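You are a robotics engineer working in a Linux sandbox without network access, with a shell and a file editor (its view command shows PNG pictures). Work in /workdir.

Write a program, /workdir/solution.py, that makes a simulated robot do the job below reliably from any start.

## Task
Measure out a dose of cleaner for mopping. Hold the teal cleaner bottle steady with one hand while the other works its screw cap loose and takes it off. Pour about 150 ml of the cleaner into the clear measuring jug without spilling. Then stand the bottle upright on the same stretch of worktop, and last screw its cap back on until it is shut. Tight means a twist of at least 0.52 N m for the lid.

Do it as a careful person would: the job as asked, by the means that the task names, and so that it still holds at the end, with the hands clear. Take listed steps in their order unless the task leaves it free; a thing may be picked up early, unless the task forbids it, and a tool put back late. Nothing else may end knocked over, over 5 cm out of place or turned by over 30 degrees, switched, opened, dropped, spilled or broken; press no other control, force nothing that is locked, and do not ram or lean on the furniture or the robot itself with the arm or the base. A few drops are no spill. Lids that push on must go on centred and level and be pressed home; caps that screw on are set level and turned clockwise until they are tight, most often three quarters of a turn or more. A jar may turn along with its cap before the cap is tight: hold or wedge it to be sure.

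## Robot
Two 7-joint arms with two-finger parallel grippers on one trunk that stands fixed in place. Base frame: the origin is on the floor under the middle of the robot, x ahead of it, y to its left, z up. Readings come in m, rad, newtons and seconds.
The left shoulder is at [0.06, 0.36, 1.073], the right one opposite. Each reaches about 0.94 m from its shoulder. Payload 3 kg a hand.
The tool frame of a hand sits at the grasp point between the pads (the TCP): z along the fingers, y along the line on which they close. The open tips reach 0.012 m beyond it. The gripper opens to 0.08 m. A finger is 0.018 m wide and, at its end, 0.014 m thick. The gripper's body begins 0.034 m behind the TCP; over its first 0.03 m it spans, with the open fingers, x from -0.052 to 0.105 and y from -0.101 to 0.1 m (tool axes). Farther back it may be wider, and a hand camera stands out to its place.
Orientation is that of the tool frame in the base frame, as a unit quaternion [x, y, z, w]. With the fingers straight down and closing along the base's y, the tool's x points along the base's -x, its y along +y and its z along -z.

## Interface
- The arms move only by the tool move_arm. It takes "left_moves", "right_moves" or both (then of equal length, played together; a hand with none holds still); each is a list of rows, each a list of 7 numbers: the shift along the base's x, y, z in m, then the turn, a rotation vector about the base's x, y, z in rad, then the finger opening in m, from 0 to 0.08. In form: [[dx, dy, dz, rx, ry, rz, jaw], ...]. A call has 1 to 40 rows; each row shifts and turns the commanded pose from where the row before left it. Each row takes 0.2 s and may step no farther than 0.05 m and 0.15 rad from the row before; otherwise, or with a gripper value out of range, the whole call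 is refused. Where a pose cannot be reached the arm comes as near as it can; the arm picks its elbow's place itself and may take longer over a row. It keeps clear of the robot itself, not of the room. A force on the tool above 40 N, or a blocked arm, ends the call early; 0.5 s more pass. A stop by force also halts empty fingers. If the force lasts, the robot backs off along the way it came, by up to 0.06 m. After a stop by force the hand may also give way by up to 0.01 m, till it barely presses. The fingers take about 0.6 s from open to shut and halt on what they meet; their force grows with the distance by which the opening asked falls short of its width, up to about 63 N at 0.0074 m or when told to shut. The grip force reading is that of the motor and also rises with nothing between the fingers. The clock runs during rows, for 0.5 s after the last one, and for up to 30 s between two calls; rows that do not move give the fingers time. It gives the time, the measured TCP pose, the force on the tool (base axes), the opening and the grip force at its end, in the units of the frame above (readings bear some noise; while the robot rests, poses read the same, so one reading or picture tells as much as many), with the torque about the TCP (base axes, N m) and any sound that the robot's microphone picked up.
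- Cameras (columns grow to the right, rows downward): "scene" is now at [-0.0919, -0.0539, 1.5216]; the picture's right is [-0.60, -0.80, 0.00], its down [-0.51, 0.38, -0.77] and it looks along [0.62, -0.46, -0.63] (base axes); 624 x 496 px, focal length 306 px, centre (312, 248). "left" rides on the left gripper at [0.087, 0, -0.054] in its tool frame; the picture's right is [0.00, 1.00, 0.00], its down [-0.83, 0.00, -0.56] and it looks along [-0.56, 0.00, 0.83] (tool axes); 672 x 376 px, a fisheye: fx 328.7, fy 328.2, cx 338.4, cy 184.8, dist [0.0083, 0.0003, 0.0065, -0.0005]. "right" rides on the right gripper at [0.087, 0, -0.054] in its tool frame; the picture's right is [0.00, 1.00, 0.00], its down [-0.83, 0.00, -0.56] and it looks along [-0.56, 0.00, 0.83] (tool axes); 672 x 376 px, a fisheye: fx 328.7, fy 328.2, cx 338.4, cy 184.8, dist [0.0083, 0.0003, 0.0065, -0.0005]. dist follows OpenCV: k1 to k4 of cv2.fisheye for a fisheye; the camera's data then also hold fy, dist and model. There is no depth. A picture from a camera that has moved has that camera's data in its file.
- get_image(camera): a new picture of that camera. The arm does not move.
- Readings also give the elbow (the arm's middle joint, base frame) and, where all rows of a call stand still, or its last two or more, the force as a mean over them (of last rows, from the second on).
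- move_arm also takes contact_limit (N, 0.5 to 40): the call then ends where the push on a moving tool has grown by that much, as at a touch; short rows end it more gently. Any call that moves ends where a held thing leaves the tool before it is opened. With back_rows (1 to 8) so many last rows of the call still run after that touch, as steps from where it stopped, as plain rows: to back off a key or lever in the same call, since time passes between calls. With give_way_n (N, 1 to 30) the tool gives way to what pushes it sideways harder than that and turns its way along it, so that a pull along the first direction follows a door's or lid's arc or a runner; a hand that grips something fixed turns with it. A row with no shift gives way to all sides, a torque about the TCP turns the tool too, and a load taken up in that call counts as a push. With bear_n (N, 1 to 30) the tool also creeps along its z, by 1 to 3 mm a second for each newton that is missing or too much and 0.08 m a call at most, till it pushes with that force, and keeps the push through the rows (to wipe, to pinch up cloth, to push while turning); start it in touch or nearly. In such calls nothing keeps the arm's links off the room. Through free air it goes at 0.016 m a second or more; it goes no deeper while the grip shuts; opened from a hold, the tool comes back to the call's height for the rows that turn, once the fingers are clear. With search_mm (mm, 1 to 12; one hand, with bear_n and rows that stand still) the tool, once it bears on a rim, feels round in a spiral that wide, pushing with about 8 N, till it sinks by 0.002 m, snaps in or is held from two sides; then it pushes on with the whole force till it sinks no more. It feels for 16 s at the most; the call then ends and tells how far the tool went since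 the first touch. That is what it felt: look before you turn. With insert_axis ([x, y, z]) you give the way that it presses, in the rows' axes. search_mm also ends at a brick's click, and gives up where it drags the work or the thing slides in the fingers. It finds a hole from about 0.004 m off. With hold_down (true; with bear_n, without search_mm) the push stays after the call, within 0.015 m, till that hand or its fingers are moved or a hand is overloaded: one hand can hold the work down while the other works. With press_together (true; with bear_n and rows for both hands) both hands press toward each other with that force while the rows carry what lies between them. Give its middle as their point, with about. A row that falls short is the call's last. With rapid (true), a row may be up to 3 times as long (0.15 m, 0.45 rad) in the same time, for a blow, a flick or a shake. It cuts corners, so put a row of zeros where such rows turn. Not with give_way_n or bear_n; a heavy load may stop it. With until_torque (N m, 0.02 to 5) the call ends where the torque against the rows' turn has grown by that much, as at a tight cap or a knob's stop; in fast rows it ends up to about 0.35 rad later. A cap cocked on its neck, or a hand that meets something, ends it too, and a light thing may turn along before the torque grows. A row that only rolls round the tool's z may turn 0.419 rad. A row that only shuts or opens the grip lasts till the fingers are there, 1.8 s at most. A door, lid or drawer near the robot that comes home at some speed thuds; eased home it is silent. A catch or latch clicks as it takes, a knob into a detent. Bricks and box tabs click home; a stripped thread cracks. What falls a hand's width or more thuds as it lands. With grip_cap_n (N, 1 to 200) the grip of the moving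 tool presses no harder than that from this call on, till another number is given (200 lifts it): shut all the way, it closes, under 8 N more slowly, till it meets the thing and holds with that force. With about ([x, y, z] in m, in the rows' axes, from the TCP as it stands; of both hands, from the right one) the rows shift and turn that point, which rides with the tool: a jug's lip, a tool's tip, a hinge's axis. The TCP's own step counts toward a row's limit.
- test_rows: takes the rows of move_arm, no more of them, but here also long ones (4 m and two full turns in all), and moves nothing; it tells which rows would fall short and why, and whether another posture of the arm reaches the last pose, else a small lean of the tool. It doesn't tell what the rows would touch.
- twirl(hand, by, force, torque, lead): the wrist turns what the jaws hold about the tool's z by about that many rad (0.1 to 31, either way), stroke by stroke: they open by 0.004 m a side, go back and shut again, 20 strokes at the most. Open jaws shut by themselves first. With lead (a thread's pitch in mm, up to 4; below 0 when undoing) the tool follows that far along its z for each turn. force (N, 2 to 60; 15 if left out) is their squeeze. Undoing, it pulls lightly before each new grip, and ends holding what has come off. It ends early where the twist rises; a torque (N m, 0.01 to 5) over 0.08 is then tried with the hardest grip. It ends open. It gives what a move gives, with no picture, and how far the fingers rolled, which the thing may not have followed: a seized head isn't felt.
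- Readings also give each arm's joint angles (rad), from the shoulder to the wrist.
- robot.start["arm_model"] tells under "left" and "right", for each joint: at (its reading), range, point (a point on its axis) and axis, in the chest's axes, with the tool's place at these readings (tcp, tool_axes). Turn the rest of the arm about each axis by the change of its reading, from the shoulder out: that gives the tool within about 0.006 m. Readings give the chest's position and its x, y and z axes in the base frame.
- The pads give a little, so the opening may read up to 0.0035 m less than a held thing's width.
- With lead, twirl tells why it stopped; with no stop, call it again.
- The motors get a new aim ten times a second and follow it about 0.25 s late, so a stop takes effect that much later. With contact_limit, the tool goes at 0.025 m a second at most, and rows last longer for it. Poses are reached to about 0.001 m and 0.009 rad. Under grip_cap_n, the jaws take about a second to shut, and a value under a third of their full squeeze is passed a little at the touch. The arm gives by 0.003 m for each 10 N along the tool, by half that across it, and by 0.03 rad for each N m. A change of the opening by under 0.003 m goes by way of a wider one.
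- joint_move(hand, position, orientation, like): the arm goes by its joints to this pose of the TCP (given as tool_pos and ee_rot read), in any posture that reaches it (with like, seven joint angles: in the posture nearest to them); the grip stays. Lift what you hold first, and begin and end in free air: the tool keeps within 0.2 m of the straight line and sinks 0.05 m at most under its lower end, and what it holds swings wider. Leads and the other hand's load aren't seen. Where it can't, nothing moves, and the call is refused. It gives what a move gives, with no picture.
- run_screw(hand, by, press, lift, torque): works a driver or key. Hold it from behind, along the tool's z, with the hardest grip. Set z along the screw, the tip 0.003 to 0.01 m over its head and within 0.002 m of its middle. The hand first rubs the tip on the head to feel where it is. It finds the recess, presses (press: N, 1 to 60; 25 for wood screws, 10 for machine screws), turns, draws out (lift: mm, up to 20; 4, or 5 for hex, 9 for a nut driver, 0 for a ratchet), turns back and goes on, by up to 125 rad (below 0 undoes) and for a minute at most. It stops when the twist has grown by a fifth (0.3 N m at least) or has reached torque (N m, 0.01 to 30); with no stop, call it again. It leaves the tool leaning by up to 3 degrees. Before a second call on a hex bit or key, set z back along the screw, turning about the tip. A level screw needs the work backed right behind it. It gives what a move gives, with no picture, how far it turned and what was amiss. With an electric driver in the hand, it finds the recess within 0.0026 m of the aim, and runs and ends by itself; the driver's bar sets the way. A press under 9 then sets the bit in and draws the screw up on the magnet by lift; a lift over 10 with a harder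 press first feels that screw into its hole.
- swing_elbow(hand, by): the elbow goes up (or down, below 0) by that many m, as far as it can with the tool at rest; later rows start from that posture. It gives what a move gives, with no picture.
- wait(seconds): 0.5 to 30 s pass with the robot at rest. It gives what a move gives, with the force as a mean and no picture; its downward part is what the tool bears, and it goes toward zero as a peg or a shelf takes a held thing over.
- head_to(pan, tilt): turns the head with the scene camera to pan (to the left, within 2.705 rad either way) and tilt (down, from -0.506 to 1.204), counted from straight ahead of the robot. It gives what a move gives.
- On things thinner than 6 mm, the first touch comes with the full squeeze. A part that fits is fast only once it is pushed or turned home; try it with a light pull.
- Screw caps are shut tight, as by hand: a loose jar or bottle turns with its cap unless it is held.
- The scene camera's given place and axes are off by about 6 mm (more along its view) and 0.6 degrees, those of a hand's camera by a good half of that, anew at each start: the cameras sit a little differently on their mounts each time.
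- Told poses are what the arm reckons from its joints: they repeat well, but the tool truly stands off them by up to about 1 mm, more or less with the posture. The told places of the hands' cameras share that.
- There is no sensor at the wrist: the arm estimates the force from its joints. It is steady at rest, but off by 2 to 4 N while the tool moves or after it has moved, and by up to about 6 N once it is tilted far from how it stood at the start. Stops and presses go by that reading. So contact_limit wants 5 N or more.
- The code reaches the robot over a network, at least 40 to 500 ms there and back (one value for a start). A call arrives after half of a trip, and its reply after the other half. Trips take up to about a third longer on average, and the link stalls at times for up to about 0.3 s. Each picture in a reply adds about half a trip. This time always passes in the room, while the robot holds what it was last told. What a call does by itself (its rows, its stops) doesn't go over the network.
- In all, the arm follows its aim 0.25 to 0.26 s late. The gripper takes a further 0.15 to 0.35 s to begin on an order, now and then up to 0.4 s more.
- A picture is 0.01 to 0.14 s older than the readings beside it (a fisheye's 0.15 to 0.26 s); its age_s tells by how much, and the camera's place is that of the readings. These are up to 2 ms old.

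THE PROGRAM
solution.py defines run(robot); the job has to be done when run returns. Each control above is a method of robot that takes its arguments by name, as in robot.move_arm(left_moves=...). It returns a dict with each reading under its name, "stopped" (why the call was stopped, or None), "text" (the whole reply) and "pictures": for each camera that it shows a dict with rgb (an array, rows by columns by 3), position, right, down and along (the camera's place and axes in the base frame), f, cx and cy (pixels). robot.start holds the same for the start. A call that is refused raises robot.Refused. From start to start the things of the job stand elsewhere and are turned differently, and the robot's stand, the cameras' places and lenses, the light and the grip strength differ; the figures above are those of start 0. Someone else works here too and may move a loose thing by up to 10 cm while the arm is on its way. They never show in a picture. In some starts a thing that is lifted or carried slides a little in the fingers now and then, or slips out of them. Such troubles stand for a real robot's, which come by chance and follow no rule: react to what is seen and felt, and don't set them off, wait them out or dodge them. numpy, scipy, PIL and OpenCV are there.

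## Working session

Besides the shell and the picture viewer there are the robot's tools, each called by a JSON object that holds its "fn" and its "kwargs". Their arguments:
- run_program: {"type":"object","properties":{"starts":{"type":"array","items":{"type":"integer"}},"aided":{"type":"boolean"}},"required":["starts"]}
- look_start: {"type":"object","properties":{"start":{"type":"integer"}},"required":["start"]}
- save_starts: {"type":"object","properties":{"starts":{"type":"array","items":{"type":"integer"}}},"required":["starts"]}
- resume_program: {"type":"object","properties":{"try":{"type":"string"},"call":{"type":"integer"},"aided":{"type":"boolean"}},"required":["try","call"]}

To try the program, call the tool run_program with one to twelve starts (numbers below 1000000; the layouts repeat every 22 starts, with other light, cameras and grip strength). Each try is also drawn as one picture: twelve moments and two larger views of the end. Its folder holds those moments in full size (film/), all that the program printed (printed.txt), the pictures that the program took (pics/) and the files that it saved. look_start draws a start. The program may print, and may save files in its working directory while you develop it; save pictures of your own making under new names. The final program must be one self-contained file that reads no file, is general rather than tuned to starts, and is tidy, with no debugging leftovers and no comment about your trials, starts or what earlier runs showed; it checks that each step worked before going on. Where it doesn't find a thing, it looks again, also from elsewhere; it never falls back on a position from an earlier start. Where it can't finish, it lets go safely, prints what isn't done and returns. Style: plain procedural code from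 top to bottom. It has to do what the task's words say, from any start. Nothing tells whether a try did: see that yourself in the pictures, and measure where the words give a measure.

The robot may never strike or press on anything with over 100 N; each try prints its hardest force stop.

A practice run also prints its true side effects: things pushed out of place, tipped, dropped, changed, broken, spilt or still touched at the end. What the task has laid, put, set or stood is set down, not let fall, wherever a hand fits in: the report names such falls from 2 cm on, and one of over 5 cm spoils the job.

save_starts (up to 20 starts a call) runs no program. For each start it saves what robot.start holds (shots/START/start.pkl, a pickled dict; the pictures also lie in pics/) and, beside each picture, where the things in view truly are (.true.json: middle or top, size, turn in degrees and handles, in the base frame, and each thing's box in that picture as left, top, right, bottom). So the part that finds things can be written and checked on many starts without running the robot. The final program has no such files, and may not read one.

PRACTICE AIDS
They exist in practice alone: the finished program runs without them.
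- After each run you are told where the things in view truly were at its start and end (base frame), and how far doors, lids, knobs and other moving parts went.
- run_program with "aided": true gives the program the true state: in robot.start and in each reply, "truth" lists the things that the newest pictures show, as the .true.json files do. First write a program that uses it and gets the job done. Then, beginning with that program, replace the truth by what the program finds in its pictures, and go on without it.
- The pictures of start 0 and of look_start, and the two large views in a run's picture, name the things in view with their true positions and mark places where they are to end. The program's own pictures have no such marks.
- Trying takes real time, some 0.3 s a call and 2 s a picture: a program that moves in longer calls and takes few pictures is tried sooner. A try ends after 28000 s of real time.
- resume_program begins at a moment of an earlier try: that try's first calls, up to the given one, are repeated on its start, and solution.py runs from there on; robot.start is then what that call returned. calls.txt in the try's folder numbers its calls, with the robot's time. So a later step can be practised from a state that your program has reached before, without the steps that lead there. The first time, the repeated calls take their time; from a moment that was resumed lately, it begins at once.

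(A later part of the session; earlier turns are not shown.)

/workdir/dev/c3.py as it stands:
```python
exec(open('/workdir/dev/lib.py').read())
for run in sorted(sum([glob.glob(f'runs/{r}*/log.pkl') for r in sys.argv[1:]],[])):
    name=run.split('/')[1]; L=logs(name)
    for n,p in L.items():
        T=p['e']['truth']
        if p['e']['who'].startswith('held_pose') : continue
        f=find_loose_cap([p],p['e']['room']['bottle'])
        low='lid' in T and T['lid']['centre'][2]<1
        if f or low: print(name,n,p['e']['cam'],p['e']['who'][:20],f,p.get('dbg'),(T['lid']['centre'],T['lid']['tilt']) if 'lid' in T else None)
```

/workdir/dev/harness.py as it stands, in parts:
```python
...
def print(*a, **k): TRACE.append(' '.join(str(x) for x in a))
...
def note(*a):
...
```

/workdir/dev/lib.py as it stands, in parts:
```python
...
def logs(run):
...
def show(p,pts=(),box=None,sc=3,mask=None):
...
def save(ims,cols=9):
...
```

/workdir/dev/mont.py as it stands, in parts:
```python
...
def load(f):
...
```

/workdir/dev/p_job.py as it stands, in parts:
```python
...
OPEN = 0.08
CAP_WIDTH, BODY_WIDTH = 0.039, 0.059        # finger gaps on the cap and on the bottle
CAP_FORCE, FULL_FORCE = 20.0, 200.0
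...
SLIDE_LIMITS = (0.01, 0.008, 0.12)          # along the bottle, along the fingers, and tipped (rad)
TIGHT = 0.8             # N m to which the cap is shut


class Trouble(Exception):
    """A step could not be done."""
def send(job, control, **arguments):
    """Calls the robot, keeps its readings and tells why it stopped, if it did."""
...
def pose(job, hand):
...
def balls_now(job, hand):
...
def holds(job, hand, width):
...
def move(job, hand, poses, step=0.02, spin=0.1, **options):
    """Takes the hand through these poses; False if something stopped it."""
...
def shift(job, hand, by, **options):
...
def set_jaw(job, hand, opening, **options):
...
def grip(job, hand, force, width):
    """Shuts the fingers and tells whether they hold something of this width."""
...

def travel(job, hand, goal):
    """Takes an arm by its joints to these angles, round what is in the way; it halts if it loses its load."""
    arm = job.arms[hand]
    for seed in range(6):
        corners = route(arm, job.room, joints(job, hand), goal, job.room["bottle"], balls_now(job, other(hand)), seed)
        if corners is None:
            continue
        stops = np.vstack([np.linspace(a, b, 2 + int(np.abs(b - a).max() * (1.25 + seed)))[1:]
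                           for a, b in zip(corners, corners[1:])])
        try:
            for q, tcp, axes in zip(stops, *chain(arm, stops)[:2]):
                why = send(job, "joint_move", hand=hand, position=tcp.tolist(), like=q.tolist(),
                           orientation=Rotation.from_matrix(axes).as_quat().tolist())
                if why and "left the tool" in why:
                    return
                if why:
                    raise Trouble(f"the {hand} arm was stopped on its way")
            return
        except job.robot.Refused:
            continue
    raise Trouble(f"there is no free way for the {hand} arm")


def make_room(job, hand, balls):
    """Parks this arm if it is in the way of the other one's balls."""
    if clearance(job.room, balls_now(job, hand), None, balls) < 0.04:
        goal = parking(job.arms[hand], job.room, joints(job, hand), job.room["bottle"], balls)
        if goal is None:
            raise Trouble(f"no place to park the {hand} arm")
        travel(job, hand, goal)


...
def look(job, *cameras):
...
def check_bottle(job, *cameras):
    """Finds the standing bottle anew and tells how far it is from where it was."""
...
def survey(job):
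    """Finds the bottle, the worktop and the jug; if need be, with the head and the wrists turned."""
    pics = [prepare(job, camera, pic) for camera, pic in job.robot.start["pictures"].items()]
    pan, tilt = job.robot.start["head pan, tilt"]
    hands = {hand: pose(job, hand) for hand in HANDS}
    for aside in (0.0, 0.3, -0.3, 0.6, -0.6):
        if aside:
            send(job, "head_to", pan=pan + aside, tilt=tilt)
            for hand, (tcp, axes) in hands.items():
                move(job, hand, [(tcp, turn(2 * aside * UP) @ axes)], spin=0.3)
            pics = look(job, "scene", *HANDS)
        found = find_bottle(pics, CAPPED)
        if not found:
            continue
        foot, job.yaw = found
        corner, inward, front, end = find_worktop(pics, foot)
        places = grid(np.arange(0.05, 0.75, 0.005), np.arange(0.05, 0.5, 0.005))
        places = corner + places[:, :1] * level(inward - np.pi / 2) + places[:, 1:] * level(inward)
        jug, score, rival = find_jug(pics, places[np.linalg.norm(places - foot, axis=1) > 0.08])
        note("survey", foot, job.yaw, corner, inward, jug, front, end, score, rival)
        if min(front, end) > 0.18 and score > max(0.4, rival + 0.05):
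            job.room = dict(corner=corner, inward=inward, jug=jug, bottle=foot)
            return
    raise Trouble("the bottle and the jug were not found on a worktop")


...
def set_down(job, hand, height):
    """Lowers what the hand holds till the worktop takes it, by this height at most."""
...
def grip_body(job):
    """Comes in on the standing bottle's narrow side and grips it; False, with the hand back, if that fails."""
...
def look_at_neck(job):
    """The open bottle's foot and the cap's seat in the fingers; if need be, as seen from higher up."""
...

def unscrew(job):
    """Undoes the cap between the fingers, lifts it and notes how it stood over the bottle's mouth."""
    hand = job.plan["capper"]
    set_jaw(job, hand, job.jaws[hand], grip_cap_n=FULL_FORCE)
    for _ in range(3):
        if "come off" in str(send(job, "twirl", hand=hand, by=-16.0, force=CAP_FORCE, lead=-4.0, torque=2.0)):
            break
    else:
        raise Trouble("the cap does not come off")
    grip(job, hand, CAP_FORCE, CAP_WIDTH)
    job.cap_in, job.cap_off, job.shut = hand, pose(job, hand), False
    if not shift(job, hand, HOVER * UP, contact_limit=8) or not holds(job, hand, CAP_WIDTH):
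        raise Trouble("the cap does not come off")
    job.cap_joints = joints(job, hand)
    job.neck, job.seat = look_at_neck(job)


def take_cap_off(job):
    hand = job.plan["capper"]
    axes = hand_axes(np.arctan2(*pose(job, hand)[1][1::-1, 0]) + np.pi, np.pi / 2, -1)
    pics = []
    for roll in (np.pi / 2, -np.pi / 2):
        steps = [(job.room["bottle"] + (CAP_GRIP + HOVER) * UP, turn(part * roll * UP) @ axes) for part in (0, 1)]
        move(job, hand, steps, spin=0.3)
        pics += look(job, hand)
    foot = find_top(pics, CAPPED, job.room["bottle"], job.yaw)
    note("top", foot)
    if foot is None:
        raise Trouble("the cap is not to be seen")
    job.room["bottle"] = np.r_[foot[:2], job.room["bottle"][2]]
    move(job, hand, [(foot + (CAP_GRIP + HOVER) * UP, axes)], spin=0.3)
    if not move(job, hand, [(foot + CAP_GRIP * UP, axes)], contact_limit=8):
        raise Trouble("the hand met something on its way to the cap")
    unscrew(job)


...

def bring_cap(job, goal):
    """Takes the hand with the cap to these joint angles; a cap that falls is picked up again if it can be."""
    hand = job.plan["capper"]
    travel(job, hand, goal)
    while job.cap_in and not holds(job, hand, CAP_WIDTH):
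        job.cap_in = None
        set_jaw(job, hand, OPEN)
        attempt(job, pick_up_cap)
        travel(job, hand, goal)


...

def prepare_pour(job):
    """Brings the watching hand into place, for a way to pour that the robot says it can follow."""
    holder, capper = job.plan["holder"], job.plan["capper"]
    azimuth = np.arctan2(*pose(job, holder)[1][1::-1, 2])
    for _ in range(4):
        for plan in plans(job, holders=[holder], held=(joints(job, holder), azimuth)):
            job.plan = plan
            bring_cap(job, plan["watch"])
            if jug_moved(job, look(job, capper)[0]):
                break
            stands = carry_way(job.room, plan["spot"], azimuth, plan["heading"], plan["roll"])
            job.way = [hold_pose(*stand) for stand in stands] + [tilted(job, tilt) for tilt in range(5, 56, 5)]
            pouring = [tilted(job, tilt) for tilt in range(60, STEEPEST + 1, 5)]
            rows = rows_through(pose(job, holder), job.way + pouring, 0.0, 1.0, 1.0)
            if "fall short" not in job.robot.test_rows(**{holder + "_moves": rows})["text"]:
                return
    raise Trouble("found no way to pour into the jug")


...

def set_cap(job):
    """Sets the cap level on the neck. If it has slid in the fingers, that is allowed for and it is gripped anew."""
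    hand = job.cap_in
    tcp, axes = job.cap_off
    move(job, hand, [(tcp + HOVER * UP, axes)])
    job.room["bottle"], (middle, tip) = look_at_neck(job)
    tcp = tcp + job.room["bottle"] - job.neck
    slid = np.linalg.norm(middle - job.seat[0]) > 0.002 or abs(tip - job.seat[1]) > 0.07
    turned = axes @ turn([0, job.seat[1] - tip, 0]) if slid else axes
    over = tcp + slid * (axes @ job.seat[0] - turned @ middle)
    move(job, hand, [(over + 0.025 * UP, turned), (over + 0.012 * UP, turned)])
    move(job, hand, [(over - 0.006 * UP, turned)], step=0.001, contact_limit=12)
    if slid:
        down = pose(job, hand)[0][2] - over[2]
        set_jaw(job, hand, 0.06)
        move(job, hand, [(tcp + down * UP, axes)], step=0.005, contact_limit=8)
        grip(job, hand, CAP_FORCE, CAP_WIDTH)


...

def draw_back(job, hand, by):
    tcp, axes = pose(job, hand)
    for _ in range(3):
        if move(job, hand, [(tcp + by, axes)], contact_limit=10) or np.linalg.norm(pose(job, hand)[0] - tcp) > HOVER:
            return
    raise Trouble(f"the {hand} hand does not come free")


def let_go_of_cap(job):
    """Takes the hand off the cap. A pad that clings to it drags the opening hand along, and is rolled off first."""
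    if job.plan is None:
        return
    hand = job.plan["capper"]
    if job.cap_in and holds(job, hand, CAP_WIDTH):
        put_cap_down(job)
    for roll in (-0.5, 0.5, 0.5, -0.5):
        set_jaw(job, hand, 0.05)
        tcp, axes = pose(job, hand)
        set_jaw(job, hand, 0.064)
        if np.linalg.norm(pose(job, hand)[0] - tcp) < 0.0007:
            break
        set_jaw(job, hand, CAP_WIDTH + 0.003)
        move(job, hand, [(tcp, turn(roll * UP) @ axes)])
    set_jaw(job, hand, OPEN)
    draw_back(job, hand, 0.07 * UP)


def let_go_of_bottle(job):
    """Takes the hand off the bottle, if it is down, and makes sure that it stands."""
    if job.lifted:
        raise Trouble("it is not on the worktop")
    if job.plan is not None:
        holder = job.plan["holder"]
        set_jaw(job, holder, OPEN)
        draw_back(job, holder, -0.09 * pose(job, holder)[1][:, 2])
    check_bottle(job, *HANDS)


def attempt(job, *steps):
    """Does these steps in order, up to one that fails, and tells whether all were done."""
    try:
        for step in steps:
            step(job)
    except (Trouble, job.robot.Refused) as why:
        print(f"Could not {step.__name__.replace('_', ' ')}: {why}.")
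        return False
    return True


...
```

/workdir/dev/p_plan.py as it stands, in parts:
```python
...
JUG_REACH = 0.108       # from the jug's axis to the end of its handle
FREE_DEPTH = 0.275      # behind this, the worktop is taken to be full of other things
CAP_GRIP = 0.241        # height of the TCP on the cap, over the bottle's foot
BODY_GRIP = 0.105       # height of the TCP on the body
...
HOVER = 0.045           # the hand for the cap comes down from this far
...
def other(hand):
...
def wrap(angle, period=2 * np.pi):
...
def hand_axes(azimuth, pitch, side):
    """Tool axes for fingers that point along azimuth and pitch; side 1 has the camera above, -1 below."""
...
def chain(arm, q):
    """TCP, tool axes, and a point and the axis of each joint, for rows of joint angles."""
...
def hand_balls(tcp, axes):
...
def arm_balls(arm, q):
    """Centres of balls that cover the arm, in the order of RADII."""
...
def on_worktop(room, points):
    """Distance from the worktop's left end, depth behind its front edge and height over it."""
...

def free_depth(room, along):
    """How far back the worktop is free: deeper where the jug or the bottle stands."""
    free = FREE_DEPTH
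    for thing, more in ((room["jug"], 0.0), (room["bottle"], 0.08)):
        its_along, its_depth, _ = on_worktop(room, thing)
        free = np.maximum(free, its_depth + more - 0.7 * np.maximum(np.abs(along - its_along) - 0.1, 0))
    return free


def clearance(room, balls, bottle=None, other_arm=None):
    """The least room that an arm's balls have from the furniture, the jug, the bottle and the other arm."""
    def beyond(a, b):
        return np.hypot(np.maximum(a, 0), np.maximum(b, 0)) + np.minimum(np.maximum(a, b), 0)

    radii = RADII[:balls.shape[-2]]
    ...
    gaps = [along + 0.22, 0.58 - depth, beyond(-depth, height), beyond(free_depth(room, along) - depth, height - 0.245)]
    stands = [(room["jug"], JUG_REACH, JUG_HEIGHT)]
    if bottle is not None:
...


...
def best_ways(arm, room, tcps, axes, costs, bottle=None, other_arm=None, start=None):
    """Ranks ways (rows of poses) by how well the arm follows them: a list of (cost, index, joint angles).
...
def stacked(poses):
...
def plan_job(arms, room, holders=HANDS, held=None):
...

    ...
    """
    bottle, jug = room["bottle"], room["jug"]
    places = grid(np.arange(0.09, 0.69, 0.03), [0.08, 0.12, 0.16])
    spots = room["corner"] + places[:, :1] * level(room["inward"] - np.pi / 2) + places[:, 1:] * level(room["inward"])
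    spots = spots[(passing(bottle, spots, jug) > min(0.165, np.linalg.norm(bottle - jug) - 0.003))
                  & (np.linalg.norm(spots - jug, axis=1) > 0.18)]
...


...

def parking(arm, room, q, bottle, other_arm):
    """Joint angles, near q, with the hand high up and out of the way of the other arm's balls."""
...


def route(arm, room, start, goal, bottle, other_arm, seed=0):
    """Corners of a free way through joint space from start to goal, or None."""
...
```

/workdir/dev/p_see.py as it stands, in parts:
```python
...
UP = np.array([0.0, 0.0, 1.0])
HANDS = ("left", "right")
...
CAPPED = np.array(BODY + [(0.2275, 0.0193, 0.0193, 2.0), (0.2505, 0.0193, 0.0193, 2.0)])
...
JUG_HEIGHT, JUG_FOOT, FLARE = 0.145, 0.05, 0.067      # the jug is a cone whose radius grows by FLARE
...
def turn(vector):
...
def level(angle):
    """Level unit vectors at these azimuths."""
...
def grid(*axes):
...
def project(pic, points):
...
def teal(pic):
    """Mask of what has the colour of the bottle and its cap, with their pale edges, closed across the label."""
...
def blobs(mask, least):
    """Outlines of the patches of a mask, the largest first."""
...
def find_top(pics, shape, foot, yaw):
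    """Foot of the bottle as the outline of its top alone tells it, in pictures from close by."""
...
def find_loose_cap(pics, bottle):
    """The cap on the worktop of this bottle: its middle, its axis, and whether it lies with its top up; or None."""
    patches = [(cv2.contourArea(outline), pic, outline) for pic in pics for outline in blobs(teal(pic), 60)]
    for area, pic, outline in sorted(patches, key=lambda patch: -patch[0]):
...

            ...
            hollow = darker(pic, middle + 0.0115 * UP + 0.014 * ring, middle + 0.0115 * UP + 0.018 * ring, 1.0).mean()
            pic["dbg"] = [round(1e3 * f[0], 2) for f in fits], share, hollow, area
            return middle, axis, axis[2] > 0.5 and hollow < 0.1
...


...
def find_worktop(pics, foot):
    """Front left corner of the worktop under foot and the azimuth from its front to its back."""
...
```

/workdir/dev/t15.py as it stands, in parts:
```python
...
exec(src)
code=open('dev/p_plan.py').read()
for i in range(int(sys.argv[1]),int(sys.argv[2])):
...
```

```bash
cd /workdir; sed -i 's/patches = \[(cv2.contourArea(outline), pic/patches = [(cv2.contourArea(np.float32(outline)), pic/' dev/p_see.py; time python3 dev/c3.py 030_start221 024_start108 030_start21[2-5]
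```

```text
024_start108 53 right screw_cap_on (array([ 0.5635, -0.4685,  0.9289]), array([-0.5697,  0.8219,  0.    ]), np.False_) ([np.float64(1.96), np.float64(1.98), np.float64(2.04), np.float64(1.86), np.float64(1.72)], np.float64(0.8548387096774194), np.float32(0.7124112), 347.0) None
030_start221 142 left pour<measure_out (array([ 0.6915, -0.2098,  0.9306]), array([0.0087, 1.    , 0.    ]), np.False_) ([np.float64(3.57), np.float64(2.89), np.float64(2.62), np.float64(2.37), np.float64(2.65)], np.float64(0.7802197802197802), np.float32(0.93700886), 737.5) ([0.69, -0.215, 0.924], 175)
030_start221 143 scene jug_moved<pour<measu None None ([0.69, -0.215, 0.924], 175)
030_start221 153 right check_bottle<grip_an None None ([0.69, -0.215, 0.924], 175)
030_start221 161 left prepare_pour<measure (array([ 0.6909, -0.2106,  0.9315]), array([0.0598, 0.9982, 0.    ]), np.False_) ([np.float64(2.73), np.float64(2.53), np.float64(1.86), np.float64(1.83), np.float64(2.47)], np.float64(0.7941176470588235), np.float32(0.8328829), 915.0) ([0.69, -0.215, 0.924], 175)
030_start221 162 scene jug_moved<prepare_po None None ([0.69, -0.215, 0.924], 175)
030_start221 164 left prepare_pour<measure None None ([0.69, -0.215, 0.924], 175)
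030_start221 165 scene jug_moved<prepare_po None None ([0.69, -0.215, 0.924], 175)
030_start221 169 left carry_to_jug<measure (array([ 0.6906, -0.2114,  0.9329]), array([0.2468, 0.9691, 0.    ]), np.False_) ([np.float64(3.51), np.float64(2.76), np.float64(2.66), np.float64(2.69), np.float64(2.91)], np.float64(0.7265625), np.float32(0.6671095), 1491.0) ([0.69, -0.215, 0.924], 175)
030_start221 170 scene jug_moved<carry_to_j None None ([0.69, -0.215, 0.924], 175)
030_start221 179 right check_bottle<grip_an None None ([0.69, -0.215, 0.924], 175)
030_start221 190 left check_bottle<let_go_ None None ([0.69, -0.215, 0.924], 175)
030_start221 191 right check_bottle<let_go_ None None ([0.69, -0.215, 0.924], 175)
real	0m11.684s
user	0m11.076s
sys	0m0.437s
```

```bash
cd /workdir; cat > dev/v4.py <<'EOF'
exec(open('/workdir/dev/lib.py').read())
L=logs('030_start221'); ims=[]
print(L[142]['e']['truth']['lid'])
ring=0.0193*level(np.linspace(0,6.28,30))
for k in [142,161,169,190]:
    p=L[k]; c=np.array(p['e']['truth']['lid']['centre']); u=project(p,c).astype(int)
    box=(max(u[0]-40,0),max(u[1]-40,0),u[0]+40,u[1]+40)
    q=dict(p,rgb=np.clip(p['rgb']*1.6,0,255).astype(np.uint8))
    ims+=[show(q,[c+ring+0.012*UP,c+ring-0.012*UP],box,sc=4),show(q,[],box,sc=4,mask=teal(p))]
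save(ims,4)
EOF
python3 dev/v4.py
```

```text
{'name': 'lid', 'centre': [0.69, -0.215, 0.924], 'size': [0.04, 0.04, 0.024], 'yaw': -112.0, 'tilt': 175, 'foot_top_z': [0.909, 0.938]}
```

View /workdir/m0.png

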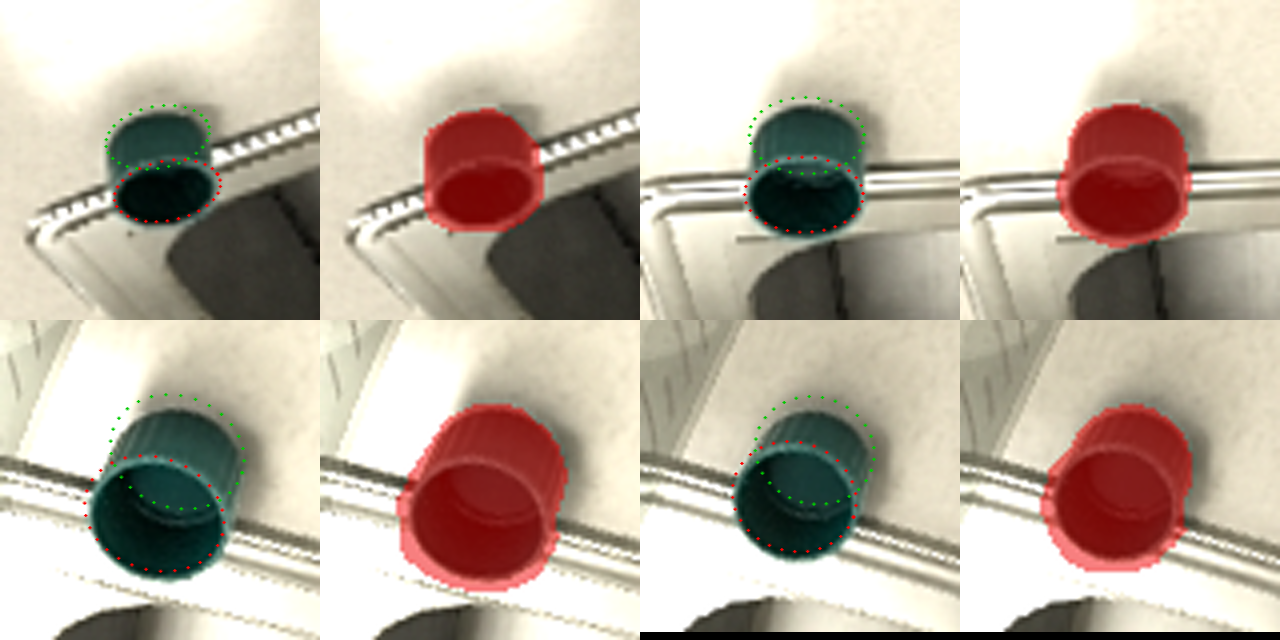

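```bash
cd /workdir; python3 - <<'EOF'
s=open('dev/p_see.py').read()
s=s.replace('''    patches = [(cv2.contourArea(np.float32(outline)), pic, outline) for pic in pics for outline in blobs(teal(pic), 60)]
''','''    patches = [(cv2.contourArea(np.float32(outline)), pic, outline) for pic in pics
               for outline in blobs(teal(pic) * (pic["bright"] < -0.35), 60)]
''')
s=s.replace('pic["dbg"] = [round(1e3 * f[0], 2) for f in fits], share, hollow, area','pic["dbg"] = np.round([*[1e3 * f[0] for f in fits], share, hollow, area], 2)')
open('dev/p_see.py','w').write(s)
EOF
python3 dev/c3.py 030_start221 024_start108
```

```text
024_start108 53 right screw_cap_on (array([ 0.5616, -0.4835,  0.9191]), array([0., 0., 1.]), np.False_) [  1.56   2.28   2.74   3.33   2.12   0.89   0.84 280.5 ] None
030_start221 142 left pour<measure_out (array([ 0.6904, -0.2127,  0.9289]), array([0.3074, 0.9516, 0.    ]), np.False_) [  1.84   2.72   1.47   1.48   1.96   0.88   0.92 641.5 ] ([0.69, -0.215, 0.924], 175)
030_start221 143 scene jug_moved<pour<measu None None ([0.69, -0.215, 0.924], 175)
030_start221 153 right check_bottle<grip_an None None ([0.69, -0.215, 0.924], 175)
030_start221 161 left prepare_pour<measure (array([ 0.691 , -0.2137,  0.9286]), array([0.1384, 0.9904, 0.    ]), np.False_) [  1.43   2.5    2.18   1.13   1.99   0.96   0.83 814.5 ] ([0.69, -0.215, 0.924], 175)
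030_start221 162 scene jug_moved<prepare_po None None ([0.69, -0.215, 0.924], 175)
030_start221 164 left prepare_pour<measure (array([ 0.6916, -0.2204,  0.9222]), array([0., 0., 1.]), np.False_) [   0.93    2.31    2.16    1.25    2.17    0.97    0.58 1225.  ] ([0.69, -0.215, 0.924], 175)
030_start221 165 scene jug_moved<prepare_po None None ([0.69, -0.215, 0.924], 175)
030_start221 169 left carry_to_jug<measure (array([ 0.6918, -0.2195,  0.9226]), array([0., 0., 1.]), np.False_) [   1.02    2.65    1.59    1.17    2.17    0.96    0.58 1243.5 ] ([0.69, -0.215, 0.924], 175)
030_start221 170 scene jug_moved<carry_to_j None None ([0.69, -0.215, 0.924], 175)
030_start221 179 right check_bottle<grip_an None None ([0.69, -0.215, 0.924], 175)
030_start221 190 left check_bottle<let_go_ (array([ 0.6912, -0.2197,  0.9223]), array([0., 0., 1.]), np.False_) [  1.12   2.3    1.85   1.77   2.64   0.94   0.6  966.5 ] ([0.69, -0.215, 0.924], 175)
030_start221 191 right check_bottle<let_go_ None None ([0.69, -0.215, 0.924], 175)
```

```bash
cd /workdir; python3 - <<'EOF'
p=open('dev/p_plan.py').read()
p=p.replace('''    """How far back the worktop is free: deeper where the jug or the bottle stands."""
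    free = FREE_DEPTH
    for thing, more in ((room["jug"], 0.0), (room["bottle"], 0.08)):
''','''    """How far back the worktop is free: deeper where the jug or the bottle stands, or a fallen cap lies."""
    free = FREE_DEPTH
    for thing, more in [(room["jug"], 0.0), (room["bottle"], 0.08)] + [(cap, 0.1) for cap in room.get("caps", [])]:
''')
p=p.replace('''def free_depth(''','''def worktop_places(room, along, depth):
    return room["corner"] + np.c_[along, depth] @ [level(room["inward"] - np.pi / 2), level(room["inward"])]


def free_depth(''')
p=p.replace('''    places = grid(np.arange(0.09, 0.69, 0.03), [0.08, 0.12, 0.16])
    spots = room["corner"] + places[:, :1] * level(room["inward"] - np.pi / 2) + places[:, 1:] * level(room["inward"])
''','''    spots = worktop_places(room, *grid(np.arange(0.09, 0.69, 0.03), [0.08, 0.12, 0.16]).T)
''')
p=p.replace('''def parking(''','''def plan_pick(arms, room, capper, middle, axis):
    """The hand and the way from high up onto a loose cap with this axis; if it can be, the capper's, straight down."""
    azimuth, pitch = grid(np.radians(np.arange(0, 360, 15)), np.radians([90, 110, 130])).T
    if axis[2] < 0.5:
        azimuth = np.arctan2(axis[1], axis[0]) + np.pi * (azimuth > np.pi)
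    axes = hand_axes(azimuth, pitch, -1)
    poses = stacked([(middle + 0.02 * UP - back * axes[..., 2], axes) for back in (0.24, 0.12, 0.0)])
    options = []
    for hand, arm in arms.items():
        costs = 5.0 * (hand != capper) + 9 * (pitch - np.pi / 2) + 0.2 * np.abs(wrap(azimuth - room["inward"]))
        for cost, i, joints in best_ways(arm, dict(room, caps=[middle]), *poses, costs, room["bottle"])[:1]:
            options.append(dict(cost=cost, hand=hand, joints=joints, pitch=pitch[i], axes=axes[i]))
    return min(options, key=lambda option: option["cost"], default=None)


def plan_rest(arms, room, capper, hand, pitches):
    """Azimuth and joint angles for this hand at these pitches, low over a free place within the capper's reach."""
    along, depth, azimuth = grid(np.arange(0.08, 0.7, 0.04), [0.09, 0.15], np.radians(np.arange(0, 360, 30))).T
    tcp = worktop_places(room, along, depth) + 0.05 * UP
    far = np.linalg.norm(tcp - arms[capper]["chest"] - arms[capper]["point"][1], axis=1)
    poses = stacked([(tcp, hand_axes(azimuth, pitch, -1)) for pitch in pitches])
    ways = best_ways(arms[hand], room, *poses, far - depth + 100.0 * (far > 0.74), room["bottle"])
    return (azimuth[ways[0][1]], ways[0][2]) if ways else None


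def parking(''')
open('dev/p_plan.py','w').write(p)

s=open('dev/p_job.py').read()
def swap(a,b,new):
    global s
    i=s.index(a); j=s.index(b,i); s=s[:i]+new+s[j:]
s=s.replace('''TIGHT = 0.8             # N m to which the cap is shut
''','''TIGHT = 0.8             # N m to which the cap is shut
QUARTER_TURN = np.radians([66, 140])        # pitches of the hand between which a loose cap is tipped over
''')
swap('def travel(','def make_room(','''def travel(job, hand, goal):
    """Takes an arm by its joints to these angles, round what is in the way."""
    arm = job.arms[hand]
    for seed in range(6):
        corners = route(arm, job.room, joints(job, hand), goal, job.room["bottle"], balls_now(job, other(hand)), seed)
        if corners is None:
            continue
        stops = np.vstack([np.linspace(a, b, 2 + int(np.abs(b - a).max() * (1.25 + seed)))[1:]
                           for a, b in zip(corners, corners[1:])])
        try:
            for q, tcp, axes in zip(stops, *chain(arm, stops)[:2]):
                why = send(job, "joint_move", hand=hand, position=tcp.tolist(), like=q.tolist(),
                           orientation=Rotation.from_matrix(axes).as_quat().tolist())
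                if why:
                    break
        except job.robot.Refused:
            continue
        if not why:
            return
        if "left the tool" not in why:
            raise Trouble(f"the {hand} arm was stopped on its way")
    raise Trouble(f"there is no free way for the {hand} arm")


''')
s=s.replace('''        corner, inward, front, end = find_worktop(pics, foot)
        places = grid(np.arange(0.05, 0.75, 0.005), np.arange(0.05, 0.5, 0.005))
        places = corner + places[:, :1] * level(inward - np.pi / 2) + places[:, 1:] * level(inward)
''','''        corner, inward, front, end = find_worktop(pics, foot)
        room = dict(corner=corner, inward=inward, bottle=foot)
        places = worktop_places(room, *grid(np.arange(0.05, 0.75, 0.005), np.arange(0.05, 0.5, 0.005)).T)
''').replace('job.room = dict(corner=corner, inward=inward, jug=jug, bottle=foot)','job.room = dict(room, jug=jug)')
swap('def unscrew(','def take_cap_off(','''def unscrew(job):
    """Undoes the cap between the fingers, lifts it and notes how it stood over the bottle's mouth."""
    hand = job.plan["capper"]
    set_jaw(job, hand, job.jaws[hand], grip_cap_n=FULL_FORCE)
    for _ in range(3):
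        if "come off" in str(send(job, "twirl", hand=hand, by=-16.0, force=CAP_FORCE, lead=-4.0, torque=2.0)):
            break
    else:
        raise Trouble("the cap does not come off")
    grip(job, hand, CAP_FORCE, CAP_WIDTH)
    job.cap_in, job.cap_off, job.shut = hand, pose(job, hand), False
    job.cap_joints, job.neck, job.seat = job.plan["over_cap"], job.room["bottle"], (np.array([0, 0, 0.004]), 0.0)
    if not shift(job, hand, HOVER * UP, contact_limit=8) or not holds(job, hand, CAP_WIDTH):
        raise Trouble("the cap did not come up with the hand")
    job.cap_joints = joints(job, hand)
    job.neck, job.seat = look_at_neck(job)


''')
swap('def bring_cap(','def prepare_pour(','''def bring_cap(job, goal):
    """Takes the hand for the cap to these joint angles, and notes if the cap has left it."""
    hand = job.plan["capper"]
    travel(job, hand, goal)
    if job.cap_in and not holds(job, hand, CAP_WIDTH):
        job.cap_in = None
        set_jaw(job, hand, OPEN)


''')
swap('def set_cap(','def draw_back(','''def reach_for_cap(job):
    """Looks for the fallen cap, if need be from several places, and brings a hand high over it."""
    lookouts = [(place, UP) for place in worktop_places(job.room, [0.85, 0.2, 0.55], [0.1] * 3)]
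    aim = way = None
    for _ in range(8):
        cap = way and find_loose_cap(look(job, way["hand"]), job.room["bottle"])
        if cap and np.linalg.norm(cap[0] - aim[0]) < 0.012 and abs(cap[1] @ aim[1]) > 0.97:
            return way, cap
        cap = cap or find_loose_cap(look(job, "scene", *HANDS), job.room["bottle"])
        note("cap", cap)
        if not cap and not lookouts:
            break
        aim = cap or lookouts.pop()
        way = plan_pick(job.arms, job.room, job.plan["capper"], *aim[:2])
        if way:
            note("pick", way["hand"], way["cost"], way["pitch"])
            make_room(job, other(way["hand"]), arm_balls(job.arms[way["hand"]], way["joints"]))
            travel(job, way["hand"], way["joints"][0])
    raise Trouble("the cap has fallen out of sight or reach")


def lay_cap(job, pitch=np.pi / 2, turns=0):
    """Sets the cap, which is gripped at this pitch, down in a free place and gives it so many quarter turns."""
    hand = job.cap_in
    rest = plan_rest(job.arms, job.room, job.plan["capper"], hand, [pitch, *QUARTER_TURN[:2 * turns]])
    if rest is None:
        raise Trouble("there is no place for the cap")
    make_room(job, other(hand), arm_balls(job.arms[hand], rest[1]))
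    travel(job, hand, rest[1][0])
    set_down(job, hand, 0.04)
    job.cap_in = None
    before, after = hand_axes(rest[0], QUARTER_TURN, -1)
    for _ in range(turns):
        tcp = pose(job, hand)[0] + 0.003 * UP
        set_jaw(job, hand, 0.052)
        if not move(job, hand, [(tcp, before)], contact_limit=10) or not grip(job, hand, CAP_FORCE, CAP_WIDTH):
            break
        move(job, hand, [(tcp + 0.02 * UP, before), (tcp + 0.02 * UP, after)])
        set_down(job, hand, 0.03)
    set_jaw(job, hand, OPEN)
    draw_back(job, hand, 0.07 * UP)


def pick_up_cap(job):
    """Gets the fallen cap back into its hand with its top up, while the other hand is off the bottle."""
    holder, capper = job.plan["holder"], job.plan["capper"]
    let_go_of_bottle(job)
    beside_bottle = joints(job, holder)
    for _ in range(6):
        way, (middle, axis, upright) = reach_for_cap(job)
        hand, high = way["hand"], pose(job, way["hand"])
        move(job, hand, [(middle + 0.003 * UP, way["axes"])], contact_limit=8)
        grip(job, hand, CAP_FORCE, CAP_WIDTH)
        move(job, hand, [high])
        if not holds(job, hand, CAP_WIDTH):
            set_jaw(job, hand, OPEN)
            continue
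        job.cap_in = hand
        if upright and hand == capper and way["pitch"] < 1.6:
            break
        lay_cap(job, way["pitch"], 0 if upright else 1 + int(axis[2] > 0.5))
    else:
        raise Trouble("the fallen cap could not be picked up with its top up")
    make_room(job, holder, arm_balls(job.arms[capper], job.cap_joints))
    bring_cap(job, job.cap_joints)
    travel(job, holder, beside_bottle)
    for _ in range(3):
        check_bottle(job, holder)
        if grip_body(job):
            return
    raise Trouble("could not take hold of the bottle again")


def set_cap(job):
    """Sets the cap level on the neck and feels for it if need be; False, with the hand back, if it stays on the rim.

    A cap that has slid in the fingers is set accordingly and then gripped anew.
    """
    hand = job.cap_in
    tcp, axes = job.cap_off
    move(job, hand, [(tcp + job.room["bottle"] - job.neck + HOVER * UP, axes)])
    job.room["bottle"], (middle, tip) = look_at_neck(job)
    tcp = tcp + job.room["bottle"] - job.neck
    slid = np.linalg.norm(middle - job.seat[0]) > 0.002 or abs(tip - job.seat[1]) > 0.07
    turned = axes @ turn([0, job.seat[1] - tip, 0]) if slid else axes
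    over = tcp + slid * (axes @ job.seat[0] - turned @ middle)
    move(job, hand, [(over + 0.025 * UP, turned), (over + 0.014 * UP, turned)], contact_limit=12)
    move(job, hand, [(over - 0.006 * UP, turned)], step=0.001, contact_limit=12)
    if pose(job, hand)[0][2] > over[2]:
        send(job, "move_arm", **{hand + "_moves": [[0.0] * 7] * 2}, bear_n=8, search_mm=5, insert_axis=[0, 0, -1])
    seated = pose(job, hand)[0] - over
    if seated[2] > 0.003 or not holds(job, hand, CAP_WIDTH):
        move(job, hand, [(over + seated * [1, 1, 0] + HOVER * UP, axes)])
        return False
    if slid:
        set_jaw(job, hand, 0.06)
        move(job, hand, [(tcp + seated, axes)], step=0.005, contact_limit=8)
        grip(job, hand, CAP_FORCE, CAP_WIDTH)
    return True


def tighten(job):
    """Turns the cap on the neck till it is tight; False if it binds too soon or never takes."""
    hand = job.plan["capper"]
    set_jaw(job, hand, job.jaws[hand], grip_cap_n=FULL_FORCE)
    rolled, why = 0.0, None
    while not why and rolled < 15:
        why = send(job, "twirl", hand=hand, by=10.0, force=CAP_FORCE, lead=4.0, torque=TIGHT)
        rolled += max(float(job.now["fingers rolled"]), 1.0)
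    job.jaws[hand], job.cap_in = job.now[hand + "_finger_gap"], None
    return "torque asked" in str(why) and rolled > 3.0


def screw_cap_on(job):
    """Puts the cap back and shuts it. One that has fallen is fetched, and one that sits wrong is taken off again."""
    hand = job.plan["capper"]
    for _ in range(6):
        if job.shut:
            return
        bring_cap(job, job.cap_joints)
        if job.cap_in:
            on_neck = set_cap(job)
        elif find_top(look(job, hand), CAPPED, job.room["bottle"] + 0.004 * UP, job.yaw) is not None:
            on_neck = move(job, hand, [(job.room["bottle"] + (CAP_GRIP + 0.004) * UP, pose(job, hand)[1])], contact_limit=8)
        else:
            pick_up_cap(job)
            continue
        if on_neck:
            job.shut = tighten(job)
            if not job.shut:
                unscrew(job)
    if not job.shut:
        raise Trouble("the cap does not go on tight")


''')
swap('def let_go_of_cap(','def let_go_of_bottle(','''def let_go_of_cap(job):
    """Takes the hand off the cap. A pad that clings to it drags the opening hand along, and is rolled off first."""
    if job.cap_in and holds(job, job.cap_in, CAP_WIDTH):
        lay_cap(job)
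    for hand in HANDS:
        if np.linalg.norm(pose(job, hand)[0] - job.room["bottle"] - CAP_GRIP * UP) > 0.03:
            continue
        for roll in (-0.5, 0.5, 0.5, -0.5):
            set_jaw(job, hand, 0.05)
            tcp, axes = pose(job, hand)
            set_jaw(job, hand, 0.064)
            if np.linalg.norm(pose(job, hand)[0] - tcp) < 0.0007:
                break
            set_jaw(job, hand, CAP_WIDTH + 0.003)
            move(job, hand, [(tcp, turn(roll * UP) @ axes)])
        set_jaw(job, hand, OPEN)
        draw_back(job, hand, 0.07 * UP)


''')
swap('def let_go_of_bottle(','def attempt(','''def let_go_of_bottle(job):
    """Takes the hand off the bottle, if it is down, and makes sure that it stands."""
    if job.lifted:
        raise Trouble("it is not on the worktop")
    for hand in HANDS:
        tcp, axes = pose(job, hand)
        if np.linalg.norm(tcp - job.room["bottle"] - BODY_GRIP * UP) < 0.06:
            set_jaw(job, hand, OPEN)
            draw_back(job, hand, -0.09 * axes[:, 2])
    check_bottle(job, *HANDS)


''')
open('dev/p_job.py','w').write(s)
EOF
python3 dev/build.py '[measure_out, screw_cap_on, let_go_of_cap, let_go_of_bottle]' runs/030_start221/state_take_cap_off.pkl
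```

```text
resume at call 110
```

{"fn": "resume_program", "kwargs": {"try": "030_start221", "call": 141, "aided": true}}

```text
start 221: the program ran to its end; ended at 668 s after 169 calls; force stops 0; side effects: none; picture: runs/032_start221/film.png
truly, at the start (base frame, m): cleaner bottle middle [0.597, 0.348, 1.034], turned -119.0 degrees; measuring jug middle [0.592, -0.081, 0.982], turned 106.0 degrees; left tea point worktop top [0.838, 0.172, 0.91], turned -90.0 degrees; lid middle [0.597, 0.348, 1.149], turned -119.0 degrees
truly, at the end (base frame, m): cleaner bottle middle [0.617, 0.14, 1.034], turned 179.0 degrees; measuring jug middle [0.592, -0.081, 0.982], turned 106.0 degrees; left tea point worktop top [0.838, 0.172, 0.91], turned -90.0 degrees; lid middle [0.69, -0.215, 0.924], turned -112.0 degrees; kettle lid middle [0.919, 0.287, 1.125], turned to -0.0 degrees (shut 0.0, open 82.0); kettle switch middle [0.821, 0.235, 0.948], turned to 0.0 degrees (shut 0.0, open 14.0); kettle middle [0.918, 0.259, 1.024], turned -90.0 degrees; kettle base middle [0.918, 0.29, 0.921], turned -90.0 degrees; tap spout middle [1.0, -0.5, 1.182], turned to 0.0 degrees (shut 0.0, open 60.0)
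truly, parts that move: kettle lid turns from 0 (shut) to 82 (open) degrees: -0 at the start, -0 to -0 on the way, -0 at the end; kettle switch turns from 0 (shut) to 14 (open) degrees: 0 at the start, 0 to 0 on the way, 0 at the end; tap spout turns from 0 (shut) to 60 (open) degrees: 0 at the start, 0 to 0 on the way, 0 at the end
ml [16, 16, 16, 16, 22, 60, 96, 132, 141, 153] | Could not screw cap on: the cap has fallen out of sight or reach.
```

```bash
cd /workdir; grep -A200 "done measure_out" runs/032_start221/trace.txt | grep -v " jm " | cut -c1-220
```

```text
=== done measure_out at call 240
#246 pic left screw_cap_on 
#247 move_arm set_jaw<let_go_of_bottle<pick_up_cap<screw_cap_on t641.7 r [0.5899, 0.1406, 1.0139] F [-2.1, -0.2, 2.7] Tz 0.19 g 0.08 
#248 move_arm draw_back<let_go_of_bottle<pick_up_cap t646.2 r [0.5001, 0.1403, 1.0149] F [-3.3, -0.8, 2.0] Tz 0.18 g 0.08 
#249 pic left check_bottle<let_go_of_bottle<pick_up_cap<screw_cap_on 
#250 pic right check_bottle<let_go_of_bottle<pick_up_cap<screw_cap_on 
    bottle [0.6163 0.1408 0.9095] 1.0352 0.0083
#251 pic scene reach_for_cap<pick_up_cap<screw_cap_on 
#252 pic left reach_for_cap<pick_up_cap<screw_cap_on 
#253 pic right reach_for_cap<pick_up_cap<screw_cap_on 
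    cap None
#254 pic scene reach_for_cap<pick_up_cap<screw_cap_on 
#255 pic left reach_for_cap<pick_up_cap<screw_cap_on 
#256 pic right reach_for_cap<pick_up_cap<screw_cap_on 
    cap None
    pick left 0.923 1.5708
#260 pic left reach_for_cap<pick_up_cap<screw_cap_on 
#261 pic scene reach_for_cap<pick_up_cap<screw_cap_on 
#262 pic left reach_for_cap<pick_up_cap<screw_cap_on 
#263 pic right reach_for_cap<pick_up_cap<screw_cap_on 
    cap None
    pick right 6.0277 1.5708
#267 pic right reach_for_cap<pick_up_cap<screw_cap_on 
    cap (array([ 0.6901, -0.2159,  0.9236]), array([0., 0., 1.]), np.False_)
#268 pic scene reach_for_cap<pick_up_cap<screw_cap_on 
#269 pic left reach_for_cap<pick_up_cap<screw_cap_on 
#270 pic right reach_for_cap<pick_up_cap<screw_cap_on 
    cap (array([ 0.69  , -0.2156,  0.9239]), array([0., 0., 1.]), np.False_)
#271 pic scene reach_for_cap<pick_up_cap<screw_cap_on 
#272 pic left reach_for_cap<pick_up_cap<screw_cap_on 
#273 pic right reach_for_cap<pick_up_cap<screw_cap_on 
    cap (array([ 0.6901, -0.2156,  0.9238]), array([0., 0., 1.]), np.False_)
#274 pic scene reach_for_cap<pick_up_cap<screw_cap_on 
#275 pic left reach_for_cap<pick_up_cap<screw_cap_on 
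#276 pic right reach_for_cap<pick_up_cap<screw_cap_on 
    cap (array([ 0.6901, -0.2156,  0.9239]), array([0., 0., 1.]), np.False_)
#277 pic scene reach_for_cap<pick_up_cap<screw_cap_on 
#278 pic left reach_for_cap<pick_up_cap<screw_cap_on 
#279 pic right reach_for_cap<pick_up_cap<screw_cap_on 
    cap (array([ 0.6901, -0.2156,  0.9239]), array([0., 0., 1.]), np.False_)
Could not screw cap on: the cap has fallen out of sight or reach.
```

```bash
cd /workdir; cat > dev/t16.py <<'EOF'
exec(open('/workdir/dev/lib.py').read())
J=pickle.load(open('runs/032_start221/state_measure_out.pkl','rb')); room=J['room']; arms=J['arms']
m=np.array([0.69,-0.2156,0.9239]); print(room, on_worktop(room,m), np.linalg.norm((m-room['jug'])[:2]))
azimuth, pitch = grid(np.radians(np.arange(0, 360, 15)), np.radians([90, 110, 130])).T
axes = hand_axes(azimuth, pitch, -1)
tcps,ax = stacked([(m + 0.02 * UP - back * axes[..., 2], axes) for back in (0.24, 0.12, 0.0)])
g=clearance(dict(room,caps=[m]),hand_balls(tcps,ax),room['bottle'])
for h in HANDS:
    d=np.linalg.norm(tcps-0.207*ax[...,2]-arms[h]['chest']-arms[h]['point'][1],axis=-1).max(1)
    print(h,[(int(np.degrees(azimuth[i])),int(np.degrees(pitch[i])),np.round(g[i],3).tolist(),round(d[i],3)) for i in np.argsort(-g.min(1))[:10]])
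EOF
python3 dev/t16.py
```

```text
{'corner': array([0.5261, 0.5568, 0.9095]), 'inward': np.float64(0.007000000000001121), 'jug': array([ 0.5959, -0.1018,  0.9095]), 'bottle': array([0.608 , 0.1408, 0.9095])} (np.float64(0.7735666599767352), np.float64(0.1584903943016385), array(0.0144)) 0.14760465945046375
left [(270, 130, [0.017, 0.01, -0.005], np.float64(1.09)), (255, 130, [0.068, 0.044, -0.01], np.float64(1.04)), (150, 90, [0.071, 0.015, -0.011], np.float64(0.911)), (119, 90, [0.066, 0.018, -0.011], np.float64(0.911)), (135, 90, [0.072, 0.02, -0.011], np.float64(0.911)), (105, 90, [0.062, 0.012, -0.013], np.float64(0.911)), (285, 130, [-0.014, -0.019, -0.011], np.float64(1.127)), (0, 110, [0.016, -0.016, -0.021], np.float64(1.014)), (270, 110, [0.054, 0.01, -0.023], np.float64(1.006)), (165, 90, [0.068, 0.006, -0.025], np.float64(0.911))]
right [(270, 130, [0.017, 0.01, -0.005], np.float64(0.68)), (255, 130, [0.068, 0.044, -0.01], np.float64(0.61)), (150, 90, [0.071, 0.015, -0.011], np.float64(0.72)), (119, 90, [0.066, 0.018, -0.011], np.float64(0.72)), (135, 90, [0.072, 0.02, -0.011], np.float64(0.72)), (105, 90, [0.062, 0.012, -0.013], np.float64(0.72)), (285, 130, [-0.014, -0.019, -0.011], np.float64(0.748)), (0, 110, [0.016, -0.016, -0.021], np.float64(0.848)), (270, 110, [0.054, 0.01, -0.023], np.float64(0.694)), (165, 90, [0.068, 0.006, -0.025], np.float64(0.72))]
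```

```bash
cd /workdir; python3 - <<'EOF'
p=open('dev/p_plan.py').read()
p=p.replace('stands = [(room["jug"], JUG_REACH, JUG_HEIGHT)]','stands = [(room["jug"], room.get("jug_reach", JUG_REACH), JUG_HEIGHT)]')
p=p.replace('''    options = []
    for hand, arm in arms.items():
        costs = 5.0''','''    options, narrow = [], dict(room, caps=[middle], jug_reach=0.075)
    for hand, arm in arms.items():
        costs = 5.0''').replace('best_ways(arm, dict(room, caps=[middle]), *poses','best_ways(arm, narrow, *poses')
open('dev/p_plan.py','w').write(p)
s=open('dev/p_job.py').read()
s=s.replace('worktop_places(job.room, [0.85, 0.2, 0.55], [0.1] * 3)','worktop_places(job.room, [1.0, 0.15, 0.45, 0.8], [0.1] * 4)').replace('''    aim = way = None
    for _ in range(8):''','''    aim = way = None
    for _ in range(9):''')
open('dev/p_job.py','w').write(s)
EOF
python3 dev/build.py '[screw_cap_on, let_go_of_cap, let_go_of_bottle]' runs/032_start221/state_measure_out.pkl; grep -c . runs/032_start221/calls.txt; grep -n "^24[01]\|^27[01]\|^1 \|^14[12]" runs/032_start221/calls.txt | cut -c1-200; head -3 runs/032_start221/calls.txt | cut -c1-200
```

```text
resume at call 240
310
1:1 14.0 s joint_move
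141:141 386.9 s move_arm
142:142 390.1 s joint_move
240:240 576.4 s move_arm
241:241 580.1 s move_arm
270:270 629.7 s move_arm
271:271 629.9 s get_image
1 14.0 s joint_move
2 15.5 s joint_move
3 17.1 s joint_move
```

{"fn": "resume_program", "kwargs": {"try": "032_start221", "call": 271, "aided": true}}

```text
start 221: the program ran to its end; ended at 693 s after 17 calls; force stops 0; side effects: none; picture: runs/033_start221/film.png
truly, at the start (base frame, m): cleaner bottle middle [0.597, 0.348, 1.034], turned -119.0 degrees; measuring jug middle [0.592, -0.081, 0.982], turned 106.0 degrees; left tea point worktop top [0.838, 0.172, 0.91], turned -90.0 degrees; lid middle [0.597, 0.348, 1.149], turned -119.0 degrees
truly, at the end (base frame, m): cleaner bottle middle [0.614, 0.141, 1.034], turned 178.0 degrees; measuring jug middle [0.592, -0.081, 0.982], turned 106.0 degrees; left tea point worktop top [0.838, 0.172, 0.91], turned -90.0 degrees; kettle switch middle [0.821, 0.235, 0.948], turned to 0.0 degrees (shut 0.0, open 14.0); kettle lid middle [0.919, 0.287, 1.125], turned to -0.0 degrees (shut 0.0, open 82.0); kettle middle [0.918, 0.259, 1.024], turned -90.0 degrees; lid middle [0.69, -0.215, 0.924], turned -112.0 degrees
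truly, parts that move: kettle lid turns from 0 (shut) to 82 (open) degrees: -0 at the start, -0 to -0 on the way, -0 at the end; kettle switch turns from 0 (shut) to 14 (open) degrees: 0 at the start, 0 to 0 on the way, 0 at the end
ml [] |
```

```bash
cd /workdir; cat runs/033_start221/trace.txt | grep -v " jm " | cut -c1-250
```

```text
#246 pic left screw_cap_on 
#247 move_arm screw_cap_on t640.4 l [0.6078, 0.1405, 1.1542] F [-0.7, -0.6, -1.2] Tz 0.11 g 0.08 
#248 move_arm set_jaw<tighten<screw_cap_on t641.3 l [0.6078, 0.1405, 1.1543] F [-0.7, -0.7, -1.4] Tz 0.09 g 0.08 
#249 twirl tighten<screw_cap_on t678.6 l [0.6139, 0.1404, 1.1554] F [-1.3, -2.0, -1.2] Tz 0.05 g 0.051 ('stopped', 'the twist at the wrist rose to the torque asked for') ('fingers rolled', '6.824') ('strokes', '4')  |c [0.614 0.141 1.034] y178 t0
=== done screw_cap_on at call 249
#250 move_arm set_jaw<let_go_of_cap t680.0 l [0.6141, 0.1404, 1.1553] F [-1.1, -2.3, -1.1] Tz 0.07 g 0.0499 
#251 move_arm set_jaw<let_go_of_cap t681.3 l [0.6142, 0.1404, 1.1553] F [-0.8, -2.3, -1.3] Tz 0.07 g 0.0639 
#252 move_arm set_jaw<let_go_of_cap t682.6 l [0.6142, 0.1405, 1.1552] F [-1.0, -2.4, -1.2] Tz 0.09 g 0.08 
#253 move_arm draw_back<let_go_of_cap t686.2 l [0.6141, 0.1399, 1.2254] F [-1.0, -0.4, -0.2] Tz 0.03 g 0.08 
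=== done let_go_of_cap at call 253
#254 move_arm set_jaw<let_go_of_bottle t687.5 r [0.5902, 0.1412, 1.0368] F [-3.2, -0.7, 2.3] Tz 0.26 g 0.0796 
#255 move_arm draw_back<let_go_of_bottle t692.0 r [0.4995, 0.1414, 1.0355] F [-1.3, -0.7, 1.9] Tz 0.2 g 0.0796 
#256 pic left check_bottle<let_go_of_bottle 
#257 pic right check_bottle<let_go_of_bottle 
    bottle [0.6118 0.1402 0.9095] 176.2043 0.0038
=== done let_go_of_bottle at call 257
```

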